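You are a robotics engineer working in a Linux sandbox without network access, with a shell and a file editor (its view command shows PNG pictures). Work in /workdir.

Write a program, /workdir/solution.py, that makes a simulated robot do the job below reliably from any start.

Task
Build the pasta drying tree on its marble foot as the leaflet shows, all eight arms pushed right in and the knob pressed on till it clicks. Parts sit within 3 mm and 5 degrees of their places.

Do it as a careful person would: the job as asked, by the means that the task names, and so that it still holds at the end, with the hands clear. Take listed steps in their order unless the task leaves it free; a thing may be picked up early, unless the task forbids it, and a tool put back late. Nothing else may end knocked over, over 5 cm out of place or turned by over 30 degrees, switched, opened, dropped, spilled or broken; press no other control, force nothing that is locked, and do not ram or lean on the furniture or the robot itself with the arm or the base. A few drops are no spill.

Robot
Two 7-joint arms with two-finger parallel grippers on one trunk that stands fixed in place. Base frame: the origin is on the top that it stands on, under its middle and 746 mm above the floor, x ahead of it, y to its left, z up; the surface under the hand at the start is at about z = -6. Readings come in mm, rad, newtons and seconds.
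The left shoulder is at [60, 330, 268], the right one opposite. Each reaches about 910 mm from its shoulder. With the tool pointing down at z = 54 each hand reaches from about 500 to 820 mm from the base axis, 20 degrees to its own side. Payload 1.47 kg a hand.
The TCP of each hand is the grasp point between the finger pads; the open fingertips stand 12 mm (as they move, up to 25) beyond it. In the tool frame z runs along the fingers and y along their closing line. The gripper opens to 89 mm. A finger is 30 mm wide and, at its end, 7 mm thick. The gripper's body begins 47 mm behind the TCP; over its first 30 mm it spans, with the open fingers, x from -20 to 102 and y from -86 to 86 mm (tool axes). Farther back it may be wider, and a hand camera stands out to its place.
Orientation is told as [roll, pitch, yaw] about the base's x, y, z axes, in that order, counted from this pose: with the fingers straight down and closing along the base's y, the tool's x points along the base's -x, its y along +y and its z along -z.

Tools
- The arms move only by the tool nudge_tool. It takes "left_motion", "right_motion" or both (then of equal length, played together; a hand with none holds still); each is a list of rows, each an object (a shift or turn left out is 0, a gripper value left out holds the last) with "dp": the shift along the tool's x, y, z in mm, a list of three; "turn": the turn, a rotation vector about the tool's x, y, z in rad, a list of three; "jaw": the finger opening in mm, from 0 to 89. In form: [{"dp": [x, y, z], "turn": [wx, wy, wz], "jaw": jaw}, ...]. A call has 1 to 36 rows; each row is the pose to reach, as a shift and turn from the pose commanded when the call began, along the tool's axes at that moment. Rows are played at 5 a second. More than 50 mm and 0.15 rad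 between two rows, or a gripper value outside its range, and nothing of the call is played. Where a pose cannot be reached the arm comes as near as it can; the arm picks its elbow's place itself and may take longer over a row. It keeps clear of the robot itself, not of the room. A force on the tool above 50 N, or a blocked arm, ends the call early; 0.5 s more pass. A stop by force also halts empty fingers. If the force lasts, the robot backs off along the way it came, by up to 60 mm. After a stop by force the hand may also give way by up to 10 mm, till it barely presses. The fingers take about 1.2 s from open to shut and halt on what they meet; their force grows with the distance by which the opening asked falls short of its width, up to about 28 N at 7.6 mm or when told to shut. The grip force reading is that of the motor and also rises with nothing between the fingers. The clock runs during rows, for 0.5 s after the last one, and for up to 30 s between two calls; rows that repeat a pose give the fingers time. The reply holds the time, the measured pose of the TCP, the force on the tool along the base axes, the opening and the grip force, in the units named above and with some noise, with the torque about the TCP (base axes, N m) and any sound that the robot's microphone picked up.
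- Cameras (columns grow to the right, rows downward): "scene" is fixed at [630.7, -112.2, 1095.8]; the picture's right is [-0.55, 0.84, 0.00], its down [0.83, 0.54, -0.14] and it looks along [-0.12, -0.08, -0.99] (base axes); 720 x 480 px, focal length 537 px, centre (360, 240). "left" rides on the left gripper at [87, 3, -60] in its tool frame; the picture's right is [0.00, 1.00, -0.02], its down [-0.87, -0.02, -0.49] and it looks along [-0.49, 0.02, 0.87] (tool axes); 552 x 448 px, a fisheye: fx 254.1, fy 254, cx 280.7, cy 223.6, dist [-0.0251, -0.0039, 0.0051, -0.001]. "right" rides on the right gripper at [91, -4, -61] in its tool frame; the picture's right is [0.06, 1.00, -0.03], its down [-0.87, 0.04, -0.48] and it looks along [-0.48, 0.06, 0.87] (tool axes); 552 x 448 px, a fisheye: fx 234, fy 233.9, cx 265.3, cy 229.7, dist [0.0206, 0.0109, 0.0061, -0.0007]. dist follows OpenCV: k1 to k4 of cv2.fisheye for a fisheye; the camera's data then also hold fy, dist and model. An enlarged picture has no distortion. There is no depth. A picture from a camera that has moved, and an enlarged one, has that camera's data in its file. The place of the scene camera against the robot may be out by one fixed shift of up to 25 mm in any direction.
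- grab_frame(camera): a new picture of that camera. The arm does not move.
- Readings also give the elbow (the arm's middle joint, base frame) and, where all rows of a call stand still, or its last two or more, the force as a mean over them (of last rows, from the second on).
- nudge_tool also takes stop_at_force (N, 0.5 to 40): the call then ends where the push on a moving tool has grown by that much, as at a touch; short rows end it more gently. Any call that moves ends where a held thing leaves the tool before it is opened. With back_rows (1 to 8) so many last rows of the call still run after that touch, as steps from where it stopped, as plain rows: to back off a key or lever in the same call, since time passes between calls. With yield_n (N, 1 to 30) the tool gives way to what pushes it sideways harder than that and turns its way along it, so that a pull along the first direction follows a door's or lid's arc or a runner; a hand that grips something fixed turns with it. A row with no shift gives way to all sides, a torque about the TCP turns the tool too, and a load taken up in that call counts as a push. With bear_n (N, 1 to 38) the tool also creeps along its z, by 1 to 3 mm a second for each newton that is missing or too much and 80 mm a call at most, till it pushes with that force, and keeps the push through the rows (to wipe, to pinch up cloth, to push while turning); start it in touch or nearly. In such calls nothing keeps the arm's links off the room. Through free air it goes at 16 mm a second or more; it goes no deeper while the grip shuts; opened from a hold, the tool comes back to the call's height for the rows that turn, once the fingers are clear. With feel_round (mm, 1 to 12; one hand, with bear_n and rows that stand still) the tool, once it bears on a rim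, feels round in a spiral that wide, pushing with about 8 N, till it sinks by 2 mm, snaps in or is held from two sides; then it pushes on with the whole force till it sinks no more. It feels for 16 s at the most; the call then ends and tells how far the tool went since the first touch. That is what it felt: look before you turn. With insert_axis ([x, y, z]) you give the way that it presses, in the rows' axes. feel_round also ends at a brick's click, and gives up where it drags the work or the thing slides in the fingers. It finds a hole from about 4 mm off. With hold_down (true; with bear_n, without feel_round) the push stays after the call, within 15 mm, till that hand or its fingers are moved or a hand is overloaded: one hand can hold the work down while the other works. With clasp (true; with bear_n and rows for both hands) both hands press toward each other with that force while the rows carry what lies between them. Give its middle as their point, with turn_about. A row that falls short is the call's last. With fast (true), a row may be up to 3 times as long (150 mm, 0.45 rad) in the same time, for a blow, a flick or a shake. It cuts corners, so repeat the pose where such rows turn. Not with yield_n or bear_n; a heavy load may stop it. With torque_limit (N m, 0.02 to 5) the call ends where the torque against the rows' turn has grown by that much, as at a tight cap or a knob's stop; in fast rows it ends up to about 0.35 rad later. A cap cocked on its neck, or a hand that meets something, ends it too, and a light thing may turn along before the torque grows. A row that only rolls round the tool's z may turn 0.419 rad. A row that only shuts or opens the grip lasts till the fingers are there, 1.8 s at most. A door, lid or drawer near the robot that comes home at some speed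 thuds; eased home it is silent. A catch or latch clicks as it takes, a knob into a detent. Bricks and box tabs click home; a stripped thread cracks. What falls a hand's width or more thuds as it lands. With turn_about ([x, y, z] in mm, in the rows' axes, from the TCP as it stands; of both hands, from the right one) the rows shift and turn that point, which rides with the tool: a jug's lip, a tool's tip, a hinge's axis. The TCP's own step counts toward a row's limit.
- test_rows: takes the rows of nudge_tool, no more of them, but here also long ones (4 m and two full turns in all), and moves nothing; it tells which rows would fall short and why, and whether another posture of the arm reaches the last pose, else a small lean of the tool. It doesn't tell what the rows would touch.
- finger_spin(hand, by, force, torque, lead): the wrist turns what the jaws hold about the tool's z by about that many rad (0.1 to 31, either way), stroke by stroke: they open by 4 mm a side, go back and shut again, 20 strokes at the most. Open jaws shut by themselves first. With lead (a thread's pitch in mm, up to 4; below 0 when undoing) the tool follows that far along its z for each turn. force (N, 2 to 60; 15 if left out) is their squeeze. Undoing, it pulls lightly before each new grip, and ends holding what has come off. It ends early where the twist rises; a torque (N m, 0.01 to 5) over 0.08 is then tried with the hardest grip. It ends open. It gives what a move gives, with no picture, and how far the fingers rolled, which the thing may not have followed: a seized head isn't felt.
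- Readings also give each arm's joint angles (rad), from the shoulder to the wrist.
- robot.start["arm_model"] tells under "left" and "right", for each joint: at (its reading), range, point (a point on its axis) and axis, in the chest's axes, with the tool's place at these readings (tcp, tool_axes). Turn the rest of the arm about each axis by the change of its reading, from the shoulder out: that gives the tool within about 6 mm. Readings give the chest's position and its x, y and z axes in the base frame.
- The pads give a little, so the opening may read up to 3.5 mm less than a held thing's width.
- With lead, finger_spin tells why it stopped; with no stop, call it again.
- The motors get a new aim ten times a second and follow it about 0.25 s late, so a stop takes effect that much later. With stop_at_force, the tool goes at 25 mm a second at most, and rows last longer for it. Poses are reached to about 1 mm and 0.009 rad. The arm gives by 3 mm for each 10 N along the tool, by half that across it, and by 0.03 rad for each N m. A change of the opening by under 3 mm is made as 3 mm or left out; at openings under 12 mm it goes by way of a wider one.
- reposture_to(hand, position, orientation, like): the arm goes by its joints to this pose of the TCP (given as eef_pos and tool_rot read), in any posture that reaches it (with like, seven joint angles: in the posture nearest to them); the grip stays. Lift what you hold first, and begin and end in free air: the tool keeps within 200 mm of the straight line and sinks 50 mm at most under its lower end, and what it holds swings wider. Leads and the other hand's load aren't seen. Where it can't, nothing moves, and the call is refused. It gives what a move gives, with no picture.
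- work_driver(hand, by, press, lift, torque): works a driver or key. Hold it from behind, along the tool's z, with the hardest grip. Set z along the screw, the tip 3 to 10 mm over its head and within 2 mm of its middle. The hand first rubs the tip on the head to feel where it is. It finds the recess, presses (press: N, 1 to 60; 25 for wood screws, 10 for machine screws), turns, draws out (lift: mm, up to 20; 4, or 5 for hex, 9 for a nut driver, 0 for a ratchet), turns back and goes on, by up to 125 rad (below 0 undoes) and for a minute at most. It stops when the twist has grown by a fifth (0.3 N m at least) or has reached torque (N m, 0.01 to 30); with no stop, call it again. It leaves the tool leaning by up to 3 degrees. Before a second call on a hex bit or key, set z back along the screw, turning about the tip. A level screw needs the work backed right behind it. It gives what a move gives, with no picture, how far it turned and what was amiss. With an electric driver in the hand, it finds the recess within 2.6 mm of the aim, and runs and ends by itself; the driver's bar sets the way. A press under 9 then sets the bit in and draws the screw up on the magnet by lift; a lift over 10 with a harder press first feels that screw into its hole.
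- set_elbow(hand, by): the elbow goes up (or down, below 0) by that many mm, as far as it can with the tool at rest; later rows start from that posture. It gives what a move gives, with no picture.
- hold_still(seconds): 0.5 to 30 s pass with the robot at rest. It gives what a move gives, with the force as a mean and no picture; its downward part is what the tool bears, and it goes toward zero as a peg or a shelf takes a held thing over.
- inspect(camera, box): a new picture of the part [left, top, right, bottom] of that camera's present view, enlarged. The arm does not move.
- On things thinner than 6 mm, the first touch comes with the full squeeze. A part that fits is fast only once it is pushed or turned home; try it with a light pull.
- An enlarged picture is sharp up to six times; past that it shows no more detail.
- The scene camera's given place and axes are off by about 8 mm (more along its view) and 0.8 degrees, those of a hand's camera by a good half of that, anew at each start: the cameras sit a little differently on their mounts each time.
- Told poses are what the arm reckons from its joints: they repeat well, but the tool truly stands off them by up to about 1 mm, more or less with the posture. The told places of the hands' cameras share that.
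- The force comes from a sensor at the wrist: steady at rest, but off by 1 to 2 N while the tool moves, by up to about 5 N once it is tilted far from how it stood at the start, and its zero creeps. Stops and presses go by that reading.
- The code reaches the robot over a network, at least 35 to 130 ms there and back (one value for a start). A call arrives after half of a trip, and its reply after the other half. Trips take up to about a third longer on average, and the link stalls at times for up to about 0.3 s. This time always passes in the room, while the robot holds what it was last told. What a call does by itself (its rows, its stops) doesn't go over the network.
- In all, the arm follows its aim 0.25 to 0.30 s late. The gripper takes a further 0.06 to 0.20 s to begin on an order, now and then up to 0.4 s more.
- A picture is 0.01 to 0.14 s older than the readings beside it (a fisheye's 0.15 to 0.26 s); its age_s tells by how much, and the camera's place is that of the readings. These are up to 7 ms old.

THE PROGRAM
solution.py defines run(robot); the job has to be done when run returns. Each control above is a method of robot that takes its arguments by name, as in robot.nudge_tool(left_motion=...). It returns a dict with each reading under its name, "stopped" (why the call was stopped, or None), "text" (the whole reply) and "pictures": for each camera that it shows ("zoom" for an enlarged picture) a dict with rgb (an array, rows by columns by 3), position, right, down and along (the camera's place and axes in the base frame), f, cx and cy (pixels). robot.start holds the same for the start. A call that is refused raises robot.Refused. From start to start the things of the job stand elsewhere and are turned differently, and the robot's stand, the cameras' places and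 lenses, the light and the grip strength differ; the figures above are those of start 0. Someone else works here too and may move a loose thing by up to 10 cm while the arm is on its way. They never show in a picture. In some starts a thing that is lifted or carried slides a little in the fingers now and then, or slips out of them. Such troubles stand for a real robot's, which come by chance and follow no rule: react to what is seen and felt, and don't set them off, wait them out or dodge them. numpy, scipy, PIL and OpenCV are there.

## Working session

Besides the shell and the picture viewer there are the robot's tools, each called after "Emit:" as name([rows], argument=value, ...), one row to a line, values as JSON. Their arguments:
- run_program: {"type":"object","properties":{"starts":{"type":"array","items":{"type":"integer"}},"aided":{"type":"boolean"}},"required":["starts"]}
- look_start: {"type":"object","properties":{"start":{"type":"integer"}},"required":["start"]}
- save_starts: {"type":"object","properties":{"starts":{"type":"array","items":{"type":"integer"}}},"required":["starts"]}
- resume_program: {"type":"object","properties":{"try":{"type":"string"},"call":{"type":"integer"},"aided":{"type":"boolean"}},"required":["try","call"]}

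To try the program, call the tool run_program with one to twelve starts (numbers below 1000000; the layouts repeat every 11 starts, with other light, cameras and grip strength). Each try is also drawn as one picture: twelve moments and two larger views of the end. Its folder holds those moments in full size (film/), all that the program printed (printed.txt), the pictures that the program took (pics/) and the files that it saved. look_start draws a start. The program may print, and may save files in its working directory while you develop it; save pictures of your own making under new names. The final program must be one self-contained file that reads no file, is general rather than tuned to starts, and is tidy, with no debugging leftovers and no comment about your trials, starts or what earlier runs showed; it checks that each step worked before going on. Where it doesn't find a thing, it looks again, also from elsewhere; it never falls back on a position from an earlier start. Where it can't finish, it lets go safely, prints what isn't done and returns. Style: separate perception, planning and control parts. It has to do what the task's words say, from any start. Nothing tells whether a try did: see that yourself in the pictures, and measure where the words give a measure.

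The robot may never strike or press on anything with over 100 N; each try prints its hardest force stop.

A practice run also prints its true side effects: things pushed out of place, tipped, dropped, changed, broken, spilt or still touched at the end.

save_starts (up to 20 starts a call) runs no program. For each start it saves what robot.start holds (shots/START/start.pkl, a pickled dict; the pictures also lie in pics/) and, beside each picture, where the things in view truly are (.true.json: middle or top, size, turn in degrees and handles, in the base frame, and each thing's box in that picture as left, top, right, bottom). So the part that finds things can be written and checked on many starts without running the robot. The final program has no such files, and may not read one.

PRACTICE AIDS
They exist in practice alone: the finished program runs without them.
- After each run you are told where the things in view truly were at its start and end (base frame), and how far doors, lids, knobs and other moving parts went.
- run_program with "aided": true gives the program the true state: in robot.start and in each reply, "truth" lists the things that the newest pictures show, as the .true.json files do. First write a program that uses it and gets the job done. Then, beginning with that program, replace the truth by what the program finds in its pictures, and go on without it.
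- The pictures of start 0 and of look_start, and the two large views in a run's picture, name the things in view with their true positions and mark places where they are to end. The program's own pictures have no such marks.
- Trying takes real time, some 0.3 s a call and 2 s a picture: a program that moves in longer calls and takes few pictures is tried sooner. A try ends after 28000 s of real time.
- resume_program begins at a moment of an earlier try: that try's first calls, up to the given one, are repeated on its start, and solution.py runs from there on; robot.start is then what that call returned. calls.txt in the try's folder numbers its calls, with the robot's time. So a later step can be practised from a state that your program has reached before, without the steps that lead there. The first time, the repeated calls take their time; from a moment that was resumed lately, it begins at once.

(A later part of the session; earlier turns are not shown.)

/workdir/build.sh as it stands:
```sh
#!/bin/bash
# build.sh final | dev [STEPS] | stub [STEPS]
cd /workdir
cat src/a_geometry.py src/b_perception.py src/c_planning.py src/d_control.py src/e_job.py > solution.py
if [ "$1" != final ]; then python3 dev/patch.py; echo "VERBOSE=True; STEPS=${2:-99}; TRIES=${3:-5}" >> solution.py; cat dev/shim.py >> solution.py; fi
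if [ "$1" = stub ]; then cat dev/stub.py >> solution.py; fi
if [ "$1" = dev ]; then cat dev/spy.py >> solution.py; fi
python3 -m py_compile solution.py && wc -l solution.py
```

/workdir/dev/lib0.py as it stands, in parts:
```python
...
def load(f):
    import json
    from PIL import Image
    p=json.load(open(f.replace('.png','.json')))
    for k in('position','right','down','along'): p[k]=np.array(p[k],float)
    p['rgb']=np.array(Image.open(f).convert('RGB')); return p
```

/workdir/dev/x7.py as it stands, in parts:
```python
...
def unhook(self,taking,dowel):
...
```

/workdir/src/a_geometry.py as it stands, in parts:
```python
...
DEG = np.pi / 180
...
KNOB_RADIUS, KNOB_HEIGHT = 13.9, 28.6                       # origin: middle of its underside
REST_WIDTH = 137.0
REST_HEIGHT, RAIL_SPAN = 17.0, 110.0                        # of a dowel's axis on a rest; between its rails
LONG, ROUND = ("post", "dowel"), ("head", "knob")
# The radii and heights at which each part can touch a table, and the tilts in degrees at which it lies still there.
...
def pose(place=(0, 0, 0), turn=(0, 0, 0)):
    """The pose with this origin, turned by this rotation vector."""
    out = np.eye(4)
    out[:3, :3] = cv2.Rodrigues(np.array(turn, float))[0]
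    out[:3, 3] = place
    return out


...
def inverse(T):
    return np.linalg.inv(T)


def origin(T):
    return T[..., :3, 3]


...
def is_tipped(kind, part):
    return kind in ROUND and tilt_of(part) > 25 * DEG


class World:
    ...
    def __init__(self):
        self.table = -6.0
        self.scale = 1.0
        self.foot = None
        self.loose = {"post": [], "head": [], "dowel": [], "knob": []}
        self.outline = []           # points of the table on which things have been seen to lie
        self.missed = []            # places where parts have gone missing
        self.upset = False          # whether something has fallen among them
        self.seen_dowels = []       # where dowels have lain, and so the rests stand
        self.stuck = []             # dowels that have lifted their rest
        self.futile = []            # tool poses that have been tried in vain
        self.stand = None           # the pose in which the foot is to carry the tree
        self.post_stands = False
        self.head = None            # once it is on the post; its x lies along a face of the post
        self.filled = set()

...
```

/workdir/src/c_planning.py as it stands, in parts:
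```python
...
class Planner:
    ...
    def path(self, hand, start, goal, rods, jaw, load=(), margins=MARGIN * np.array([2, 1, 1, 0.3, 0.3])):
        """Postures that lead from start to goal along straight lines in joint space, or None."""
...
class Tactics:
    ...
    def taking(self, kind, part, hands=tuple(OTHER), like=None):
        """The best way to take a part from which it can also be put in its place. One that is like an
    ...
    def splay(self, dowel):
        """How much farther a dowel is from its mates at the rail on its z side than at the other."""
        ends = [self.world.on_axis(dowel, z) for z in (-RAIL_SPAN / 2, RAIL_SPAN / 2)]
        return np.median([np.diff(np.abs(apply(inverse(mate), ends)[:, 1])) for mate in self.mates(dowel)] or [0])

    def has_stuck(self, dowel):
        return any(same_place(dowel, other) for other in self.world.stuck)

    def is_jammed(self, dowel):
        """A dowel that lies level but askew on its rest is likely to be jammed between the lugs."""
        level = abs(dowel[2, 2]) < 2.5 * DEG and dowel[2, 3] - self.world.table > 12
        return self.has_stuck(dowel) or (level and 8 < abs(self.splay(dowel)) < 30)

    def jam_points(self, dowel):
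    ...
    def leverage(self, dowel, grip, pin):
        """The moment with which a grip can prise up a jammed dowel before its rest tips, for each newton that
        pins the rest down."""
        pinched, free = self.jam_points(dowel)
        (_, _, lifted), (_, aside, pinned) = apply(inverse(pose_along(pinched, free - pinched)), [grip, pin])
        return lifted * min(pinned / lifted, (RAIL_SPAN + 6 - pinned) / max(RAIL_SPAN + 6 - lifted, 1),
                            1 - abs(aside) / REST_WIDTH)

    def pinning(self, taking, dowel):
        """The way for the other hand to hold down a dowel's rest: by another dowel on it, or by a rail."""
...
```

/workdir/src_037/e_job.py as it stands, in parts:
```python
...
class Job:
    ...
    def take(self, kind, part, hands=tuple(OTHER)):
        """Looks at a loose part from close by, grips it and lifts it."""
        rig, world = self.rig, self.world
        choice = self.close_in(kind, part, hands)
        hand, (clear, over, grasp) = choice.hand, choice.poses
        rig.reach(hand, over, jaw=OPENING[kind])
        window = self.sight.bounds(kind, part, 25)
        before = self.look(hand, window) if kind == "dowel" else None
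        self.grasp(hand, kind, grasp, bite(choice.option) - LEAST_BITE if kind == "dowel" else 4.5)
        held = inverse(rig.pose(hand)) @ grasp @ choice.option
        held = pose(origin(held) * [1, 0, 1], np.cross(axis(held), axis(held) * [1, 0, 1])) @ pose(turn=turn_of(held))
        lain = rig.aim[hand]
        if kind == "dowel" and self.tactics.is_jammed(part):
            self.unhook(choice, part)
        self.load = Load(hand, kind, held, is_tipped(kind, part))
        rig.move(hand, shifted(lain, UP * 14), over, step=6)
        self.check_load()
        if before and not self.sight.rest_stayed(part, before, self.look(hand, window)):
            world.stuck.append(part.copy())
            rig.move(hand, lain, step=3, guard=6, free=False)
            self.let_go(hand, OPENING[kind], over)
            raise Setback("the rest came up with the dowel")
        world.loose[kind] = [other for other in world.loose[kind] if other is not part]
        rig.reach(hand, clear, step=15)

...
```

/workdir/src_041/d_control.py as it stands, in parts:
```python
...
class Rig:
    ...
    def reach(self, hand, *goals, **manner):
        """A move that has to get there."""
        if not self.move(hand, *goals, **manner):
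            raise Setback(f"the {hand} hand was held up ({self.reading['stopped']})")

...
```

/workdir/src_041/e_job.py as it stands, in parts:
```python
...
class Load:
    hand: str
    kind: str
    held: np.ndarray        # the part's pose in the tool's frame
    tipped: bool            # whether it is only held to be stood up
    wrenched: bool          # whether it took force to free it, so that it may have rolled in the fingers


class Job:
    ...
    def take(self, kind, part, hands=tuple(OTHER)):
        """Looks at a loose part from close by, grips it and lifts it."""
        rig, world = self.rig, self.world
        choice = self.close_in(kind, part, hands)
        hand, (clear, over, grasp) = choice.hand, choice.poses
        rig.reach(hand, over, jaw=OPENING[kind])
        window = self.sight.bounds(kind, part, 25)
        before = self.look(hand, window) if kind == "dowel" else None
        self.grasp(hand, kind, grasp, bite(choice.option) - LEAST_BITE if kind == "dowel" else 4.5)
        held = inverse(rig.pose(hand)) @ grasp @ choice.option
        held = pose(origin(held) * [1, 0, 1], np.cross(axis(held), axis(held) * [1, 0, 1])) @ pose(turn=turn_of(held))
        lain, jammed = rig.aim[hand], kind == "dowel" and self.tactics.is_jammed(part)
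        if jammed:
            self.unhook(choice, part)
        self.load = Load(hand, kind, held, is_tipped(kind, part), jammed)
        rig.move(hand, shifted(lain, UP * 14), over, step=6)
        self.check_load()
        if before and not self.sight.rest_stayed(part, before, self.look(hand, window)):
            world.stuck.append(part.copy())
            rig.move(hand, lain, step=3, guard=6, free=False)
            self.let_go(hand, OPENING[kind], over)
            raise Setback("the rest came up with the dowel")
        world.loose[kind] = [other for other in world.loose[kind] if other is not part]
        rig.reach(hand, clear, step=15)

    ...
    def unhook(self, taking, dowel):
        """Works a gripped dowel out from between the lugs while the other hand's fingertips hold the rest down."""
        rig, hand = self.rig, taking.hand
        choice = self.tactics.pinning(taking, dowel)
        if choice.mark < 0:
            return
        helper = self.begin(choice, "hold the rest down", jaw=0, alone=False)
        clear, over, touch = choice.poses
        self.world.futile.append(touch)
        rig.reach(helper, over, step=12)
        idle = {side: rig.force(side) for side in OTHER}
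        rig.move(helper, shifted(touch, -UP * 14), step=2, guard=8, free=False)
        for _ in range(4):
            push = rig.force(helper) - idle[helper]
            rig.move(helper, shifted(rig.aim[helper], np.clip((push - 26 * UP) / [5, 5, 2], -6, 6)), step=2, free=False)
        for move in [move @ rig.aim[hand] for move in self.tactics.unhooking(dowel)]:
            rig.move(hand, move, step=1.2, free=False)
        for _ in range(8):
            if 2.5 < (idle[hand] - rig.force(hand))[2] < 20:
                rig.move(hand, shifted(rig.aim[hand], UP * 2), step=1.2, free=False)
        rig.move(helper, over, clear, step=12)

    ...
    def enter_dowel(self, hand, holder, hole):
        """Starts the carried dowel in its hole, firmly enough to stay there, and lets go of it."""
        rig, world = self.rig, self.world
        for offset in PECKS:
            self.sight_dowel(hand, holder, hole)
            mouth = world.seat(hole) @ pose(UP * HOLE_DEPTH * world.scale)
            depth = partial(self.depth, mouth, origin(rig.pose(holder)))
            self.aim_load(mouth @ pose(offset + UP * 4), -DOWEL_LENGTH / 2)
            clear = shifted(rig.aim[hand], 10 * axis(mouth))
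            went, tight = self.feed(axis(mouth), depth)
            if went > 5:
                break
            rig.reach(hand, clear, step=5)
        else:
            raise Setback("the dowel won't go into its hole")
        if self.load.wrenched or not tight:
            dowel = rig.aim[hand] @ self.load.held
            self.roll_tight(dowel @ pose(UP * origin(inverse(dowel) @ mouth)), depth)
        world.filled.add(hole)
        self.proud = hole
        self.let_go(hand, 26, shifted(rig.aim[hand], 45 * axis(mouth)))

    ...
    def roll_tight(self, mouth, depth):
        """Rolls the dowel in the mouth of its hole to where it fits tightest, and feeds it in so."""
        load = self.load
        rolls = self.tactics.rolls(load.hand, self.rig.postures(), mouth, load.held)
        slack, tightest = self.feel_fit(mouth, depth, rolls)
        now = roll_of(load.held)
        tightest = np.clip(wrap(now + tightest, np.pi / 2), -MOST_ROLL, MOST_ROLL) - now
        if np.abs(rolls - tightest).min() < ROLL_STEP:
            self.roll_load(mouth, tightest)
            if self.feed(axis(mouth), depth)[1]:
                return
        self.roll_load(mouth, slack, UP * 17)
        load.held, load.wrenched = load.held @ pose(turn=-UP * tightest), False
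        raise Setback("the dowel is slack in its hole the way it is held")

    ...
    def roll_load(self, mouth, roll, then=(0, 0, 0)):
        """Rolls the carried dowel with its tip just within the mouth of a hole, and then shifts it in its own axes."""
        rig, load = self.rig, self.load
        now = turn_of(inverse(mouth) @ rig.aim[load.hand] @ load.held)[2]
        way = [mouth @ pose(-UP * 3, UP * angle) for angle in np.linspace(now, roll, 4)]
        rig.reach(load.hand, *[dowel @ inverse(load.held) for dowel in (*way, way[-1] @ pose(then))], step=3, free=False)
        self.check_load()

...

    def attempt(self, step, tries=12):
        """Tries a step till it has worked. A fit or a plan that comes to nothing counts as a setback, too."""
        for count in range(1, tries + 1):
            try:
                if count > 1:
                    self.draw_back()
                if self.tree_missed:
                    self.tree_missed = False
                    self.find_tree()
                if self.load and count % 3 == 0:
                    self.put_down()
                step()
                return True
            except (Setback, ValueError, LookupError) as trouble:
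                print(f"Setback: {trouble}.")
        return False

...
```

```bash
cd /workdir && cat > /tmp/e.py <<'EOF'
import sys
sys.path.insert(0,'dev'); from ed import *
sub('a','''REST_WIDTH = 137.0
REST_HEIGHT, RAIL_SPAN = 17.0, 110.0                        # of a dowel's axis on a rest; between its rails
''','''REST_HEIGHT = 17.0                                          # of a dowel's axis on a rest
RAIL_LENGTH, RAIL_SPAN = 137.0, 110.0                       # of a rest's two rails, and between them
''')
sub('a','''        self.stuck = []             # dowels that have lifted their rest
''','''        self.stuck = []             # dowels that have lifted their rest
        self.shaken = []            # places where a dowel has been worked out of its rest
''')
sub('c','1 - abs(aside) / REST_WIDTH)','1 - abs(aside) / RAIL_LENGTH)')
sub('c','''    def is_jammed(self, dowel):
        """A dowel that lies level but askew on its rest is likely to be jammed between the lugs."""
        level = abs(dowel[2, 2]) < 2.5 * DEG and dowel[2, 3] - self.world.table > 12
        return self.has_stuck(dowel) or (level and 8 < abs(self.splay(dowel)) < 30)
''','''    def is_on_rails(self, dowel):
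        return abs(dowel[2, 2]) < 2.5 * DEG and dowel[2, 3] - self.world.table > 12

    def is_jammed(self, dowel):
        """A dowel that lies level but askew on its rest is likely to be jammed between the lugs."""
        return self.has_stuck(dowel) or (self.is_on_rails(dowel) and 8 < abs(self.splay(dowel)) < 30)

    def may_have_rolled(self, dowel):
        """Whether a dowel lies other than squarely on a rest that has been left in peace."""
        shaken = self.world.upset or any(np.linalg.norm(origin(dowel) - place) < 150 for place in self.world.shaken)
        return shaken or not self.is_on_rails(dowel) or abs(self.splay(dowel)) > 8
''')
sub('e','''    wrenched: bool          # whether it took force to free it, so that it may have rolled in the fingers
''','''    rolled: bool            # whether it is a dowel that may have rolled from the way in which it fits tightest
''')
sub('e','''        lain, jammed = rig.aim[hand], kind == "dowel" and self.tactics.is_jammed(part)
        if jammed:
            self.unhook(choice, part)
        self.load = Load(hand, kind, held, is_tipped(kind, part), jammed)
''','''        lain = rig.aim[hand]
        if kind == "dowel" and self.tactics.is_jammed(part):
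            self.unhook(choice, part)
        self.load = Load(hand, kind, held, is_tipped(kind, part), kind == "dowel" and self.tactics.may_have_rolled(part))
''')
sub('e','''        choice = self.tactics.pinning(taking, dowel)
        if choice.mark < 0:
            return
''','''        choice = self.tactics.pinning(taking, dowel)
        self.world.shaken.append(origin(dowel).copy())
        if choice.mark < 0:
            return
''')
sub('e','''        self.world.futile.append(touch)
''','''        self.world.futile += [touch, taking.poses[2]]
''')
sub('e','if self.load.wrenched or not tight:','if self.load.rolled or not tight:')
sub('e','load.held, load.wrenched = ','load.held, load.rolled = ')
sub('e','def attempt(self, step, tries=12):','def attempt(self, step, tries=24):')
EOF
python3 /tmp/e.py; grep -n "wrenched\|REST_WIDTH" -r src dev | head; awk 'length>120 {print FILENAME": "FNR}' src/*.py; cat dev/shim.py; cat /tmp/u.py
```

```text
src/e_job.py: 204
src/e_job.py: 574

# ---------------- dev shim
import pickle as _pk, time as _tm, traceback as _tb, sys as _sys
np.set_printoptions(precision=1,suppress=True,linewidth=220)
D=type('D',(),dict(n=0,truth=[],log=[],t0=_tm.time(),job=None))
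_call=Rig.call
def call(self,control,**a):
    try: r=_call(self,control,**a)
    except Setback:
        print('   . REFUSED',control,{k:np.round(v,2).tolist() for k,v in a.items() if k in('position','orientation','like')},self.posture(a['hand']).tolist() if 'hand' in a else ''); raise
    D.n+=1
    if r.get('pictures'):
        for k,p in r['pictures'].items(): p['n']=D.n; p['name']=k; p['truth']=r.get('truth')
        if r.get('truth'): D.truth=r['truth']
    elif VERBOSE:
        f=_sys._getframe(1)
        while f.f_code.co_name in('move','reach','travel','go','grip','move_both','begin'): f=f.f_back
        for h in [h for h in OTHER if h+'_motion' in a or a.get('hand')==h]:
            ex=[x[:150] for x in r['text'].split('\n') if not x.startswith(('left_','right_','chest','time','head pan')) and 'joints allow' not in x]
            print('   .',D.n,f.f_code.co_name,control[:3],h[0],r['time'],np.array(r[h+'_eef_pos']),'F',self.force(h),'M',r[h+'_moment'],'o',r[h+'_opening'],('dq %.2f'%np.abs(self.posture(h)-a['like']).max()) if 'like' in a else '',ex or '')
    return r
Rig.call=call
NAMES={'foot':'marble foot','socket':'marble foot','post':'square post','head':'round head','dowel':'dowel arm','knob':'green knob'}
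def true_pose(kind,t,w,guess=None):
    c=np.array(t['centre'],float); y=t['yaw']*DEG; s=w.scale
    def near(y,per): return y if guess is None else bearing(axis(guess,0))+wrap(y-bearing(axis(guess,0)),per)
    if kind in('foot','socket'): return pose([c[0],c[1],(c[2]+13*s+t['foot_top_z'][1])/2],UP*near(y,np.pi/2))
    if kind=='head': return pose(c-UP*38.5*s,UP*near(y,np.pi/4))
    if kind=='knob': return pose(c-UP*14.5*s,UP*near(0,1e-6))
    if kind=='post' and (t['tilt']<30 or t['tilt']>150): return pose(c,UP*near(y,np.pi/2))
    d=heading(y+(np.pi/2 if kind=='post' else 0))
    if guess is not None and d@axis(guess)<0: d=-d
    return pose_along(c,d)
def vmeta(v): return dict(n=v.picture['n'],name=v.picture['name'],camera=v.camera,hands=list(v.hands),truth=v.picture['truth'])
def wmeta(w): return _pk.loads(_pk.dumps(vars(w)))
def state(job): return _pk.loads(_pk.dumps(dict(world=vars(job.world),mounts=job.sight.mounts,offset=job.rig.offset,aim=job.rig.aim,call=D.n)))
def run(robot):
    job=D.job=Job(robot)
    try:
        for k,(name,step) in enumerate(job.steps()[:STEPS]):
            print('##',name.replace(' ','_'),'call',D.n,'t',job.rig.reading['time'],'real',int(_tm.time()-D.t0))
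            D.log.append(dict(f='state',step=k,views=[],**state(job)))
            if not job.attempt(step,TRIES): print('GAVE UP'); break
        else:
            if STEPS>20: job.attempt(job.leave)
    except Exception: print(_tb.format_exc()[-1500:])
    try: D.log.append(dict(f='end',views=[],truth=sum([robot.grab_frame(camera=c).get('truth') or [] for c in('scene','left','right')],[]),world=wmeta(job.world)))
    except Exception: pass
    _pk.dump(D.log,open('log.pkl','wb'))
    print(' '*2000+'\n'+'## end call',D.n,'t',job.rig.reading['time'],'real',int(_tm.time()-D.t0),'cpu',int(_tm.process_time()),'filled',len(job.world.filled))
import re,glob,numpy as np,sys
num=lambda s:np.array([float(x) for x in re.findall(r'-?\d+\.?\d*(?:e-?\d+)?',s)])
for run in sorted(glob.glob(sys.argv[1])):
    try: L=open(run+'/printed.txt',errors='ignore').read().split('\n')
    except Exception: continue
    rows=[]; grip=None
    for l in L:
        m=re.match(r'   \. (\d+) (unhook|grasp) nud (\w) (\S+) \[(.*?)\] F \[(.*?)\] M \[(.*?)\]',l)
        if m:
            r=(m[3],num(m[5]),num(m[6]),num(m[7]))
            if m[2]=='grasp': grip=r; rows=[]
            else: rows.append(r)
        m=re.match(r'lift \[(.*?)\] \[\(\[(.*?)\], (\S+), (\d+)\).*?\] \[\(\[(.*?)\], (\S+), (\d+)\)',l)
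        if m and rows:
            d,c,yaw,c2=num(m[1]),num(m[2]),np.radians(float(m[3])),num(m[5])
            lat=np.array([np.cos(yaw),np.sin(yaw),0]); lat*=np.sign((d-c)@lat); al=np.cross([0,0,1],lat)
            H=[r for r in rows if r[0]!=grip[0]]; G=[r for r in rows if r[0]==grip[0]]
            h=min(H,key=lambda r:r[1][2]); f=lambda p:'(%3.0f,%3.0f)'%((p-c)@al,(p-c)@lat)
            print(run[5:],'grip',f(grip[1]),'pin',f(h[1]),'%4.1f'%h[2][2],'F',[int(-r[2][2]) for r in G[:2]+G[2:][-1:]],'M',[round(float((r[3]-grip[3])@lat),2) for r in G[:2]+G[2:][-1:]],'dz',[round(float(r[1][2]-grip[1][2])) for r in G[:2]+G[2:][-1:]],'OK' if c2[2]-c[2]<3 else 'no')
```

```bash
cd /workdir && cat > /tmp/e.py <<'EOF'
import sys
sys.path.insert(0,'dev'); from ed import *
sub('e','''        lain = rig.aim[hand]
        if kind == "dowel" and self.tactics.is_jammed(part):
            self.unhook(choice, part)
        self.load = Load(hand, kind, held, is_tipped(kind, part), kind == "dowel" and self.tactics.may_have_rolled(part))
''','''        lain = rig.aim[hand]
        if kind == "dowel" and self.tactics.is_jammed(part):
            self.unhook(choice, part)
        rolled = kind == "dowel" and self.tactics.may_have_rolled(part)
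        self.load = Load(hand, kind, held, is_tipped(kind, part), rolled)
''')
sub('e','''        rig.reach(load.hand, *[dowel @ inverse(load.held) for dowel in (*way, way[-1] @ pose(then))], step=3, free=False)
''','''        way.append(way[-1] @ pose(then))
        rig.reach(load.hand, *[dowel @ inverse(load.held) for dowel in way], step=3, free=False)
''')
sub('e','except (Setback, ValueError, LookupError) as trouble:','except (Setback, ArithmeticError, LookupError, ValueError, cv2.error) as trouble:')
EOF
python3 /tmp/e.py; awk 'length>120 {print FILENAME": "FNR}' src/*.py; export OMP_NUM_THREADS=1 OPENBLAS_NUM_THREADS=1; cat fake.sh; timeout 550 ./fake.sh "[1]" 2>&1 | tail -15
```

```text
#!/bin/bash
export OMP_NUM_THREADS=1 OPENBLAS_NUM_THREADS=1; cd /workdir
(timeout 560 python3 dev/fake.py "$1" 0 1 2 3 4 > /tmp/f1.txt 2>&1 & timeout 560 python3 dev/fake.py "$1" 5 6 7 8 9 10 > /tmp/f2.txt 2>&1; wait)
cat /tmp/f1.txt /tmp/f2.txt | wc -l; cat /tmp/f1.txt /tmp/f2.txt | grep -v "worst ([0-9][0-9],.*\[\]$" | cut -c1-330
15
L 1 seed 1 s0.97 hops 139 legs 5 worst (9, 'roll_load') turns [-45, 150, 15, -30, -105, -75] t 165 ['put [ 539. -359.]x1', 'arm 1:pin l 130/116 d38 12 31x1', 'arm 1:rolls -30 36x1', 'arm 2:rolls -36 30x1', 'arm 3:rolls -36 18x1', 'arm 7:rolls -36 30x1', 'arm 8:roll 11x1', 'arm 8:rolls -48 0x1', 'arm 8:roll 11x1']
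L 2 seed 1 s1.05 hops 124 legs 4 worst (10, 'roll_load') turns [45, 45, 105, -45] t 40 ['put [161.   6.]x1', 'arm 4:rolls -36 36x1', 'arm 7:roll 11x1', 'arm 8:roll 29x1', 'arm 8:rolls -60 6x1', 'arm 8:roll 29x1']
L 3 seed 1 s0.96 hops 148 legs 4 worst (10, 'grasp') turns [30, 15, 30, 45, 90] t 73 ['put [341. 266.]x1']
L 4 seed 1 s1.06 hops 123 legs 3 worst (20, 'begin') turns [15, 45, -15, 75, 90] t 32 ['arm 4:rolls -24 36x1', 'arm 8:rolls -6 36x1']
L 7 seed 1 s1.03 hops 102 legs 5 worst (29, 'grasp') turns [-45, -45] t 28 ['arm 2:rolls -36 36x1', 'arm 8:roll -20x1', 'arm 8:rolls -18 54x1', 'arm 8:roll -20x1']
L 8 seed 1 s0.95 hops 125 legs 4 worst (13, 'park') turns [-60, -45] t 72 ['put [412. 227.]x1', 'arm 8:roll -11x1']
L 9 seed 1 s1.04 hops 122 legs 4 worst (18, 'press_dowel') turns [-30, -90, 30, 105] t 29 ['put [ 523. -266.]x1', 'arm 1:pin l 118/118 d72 12 -31x1', 'arm 1:rolls -24 36x1', 'arm 3:rolls -6 36x1', 'arm 5:rolls -30 36x1']
/workdir/src/c_planning.py:638: RuntimeWarning: divide by zero encountered in scalar divide
  return lifted * min(pinned / lifted, (RAIL_SPAN + 6 - pinned) / max(RAIL_SPAN + 6 - lifted, 1),
/workdir/src/c_planning.py:638: RuntimeWarning: invalid value encountered in scalar multiply
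  return lifted * min(pinned / lifted, (RAIL_SPAN + 6 - pinned) / max(RAIL_SPAN + 6 - lifted, 1),
L 10 seed 1 s0.95 hops 118 legs 6 worst (14, 'unhook') turns [-45, -45, -180] t 79 ['arm 1:pin r 86/86 d67 -36 32x1', 'arm 1:roll -20x1', 'arm 1:rolls -18 36x1', 'arm 1:roll -20x1', 'arm 5:rolls -36 12x1', 'arm 7:rolls -36 6x1', 'arm 8:rolls -36 0x1']
```

```bash
cd /workdir && cat > /tmp/e.py <<'EOF'
import sys
sys.path.insert(0,'dev'); from ed import *
sub('c','''        return lifted * min(pinned / lifted, (RAIL_SPAN + 6 - pinned) / max(RAIL_SPAN + 6 - lifted, 1),
                            1 - abs(aside) / RAIL_LENGTH)
''','''        endwise = (RAIL_SPAN + 6 - pinned) / max(RAIL_SPAN + 6 - lifted, 1)
        return min(pinned, lifted * endwise, lifted * (1 - abs(aside) / RAIL_LENGTH))
''')
EOF
python3 /tmp/e.py; ./build.sh final; python3 -m pyflakes solution.py 2>&1 | head; cp -r src src_051
```

```text
2375 solution.py
python3.13: No module named pyflakes
```

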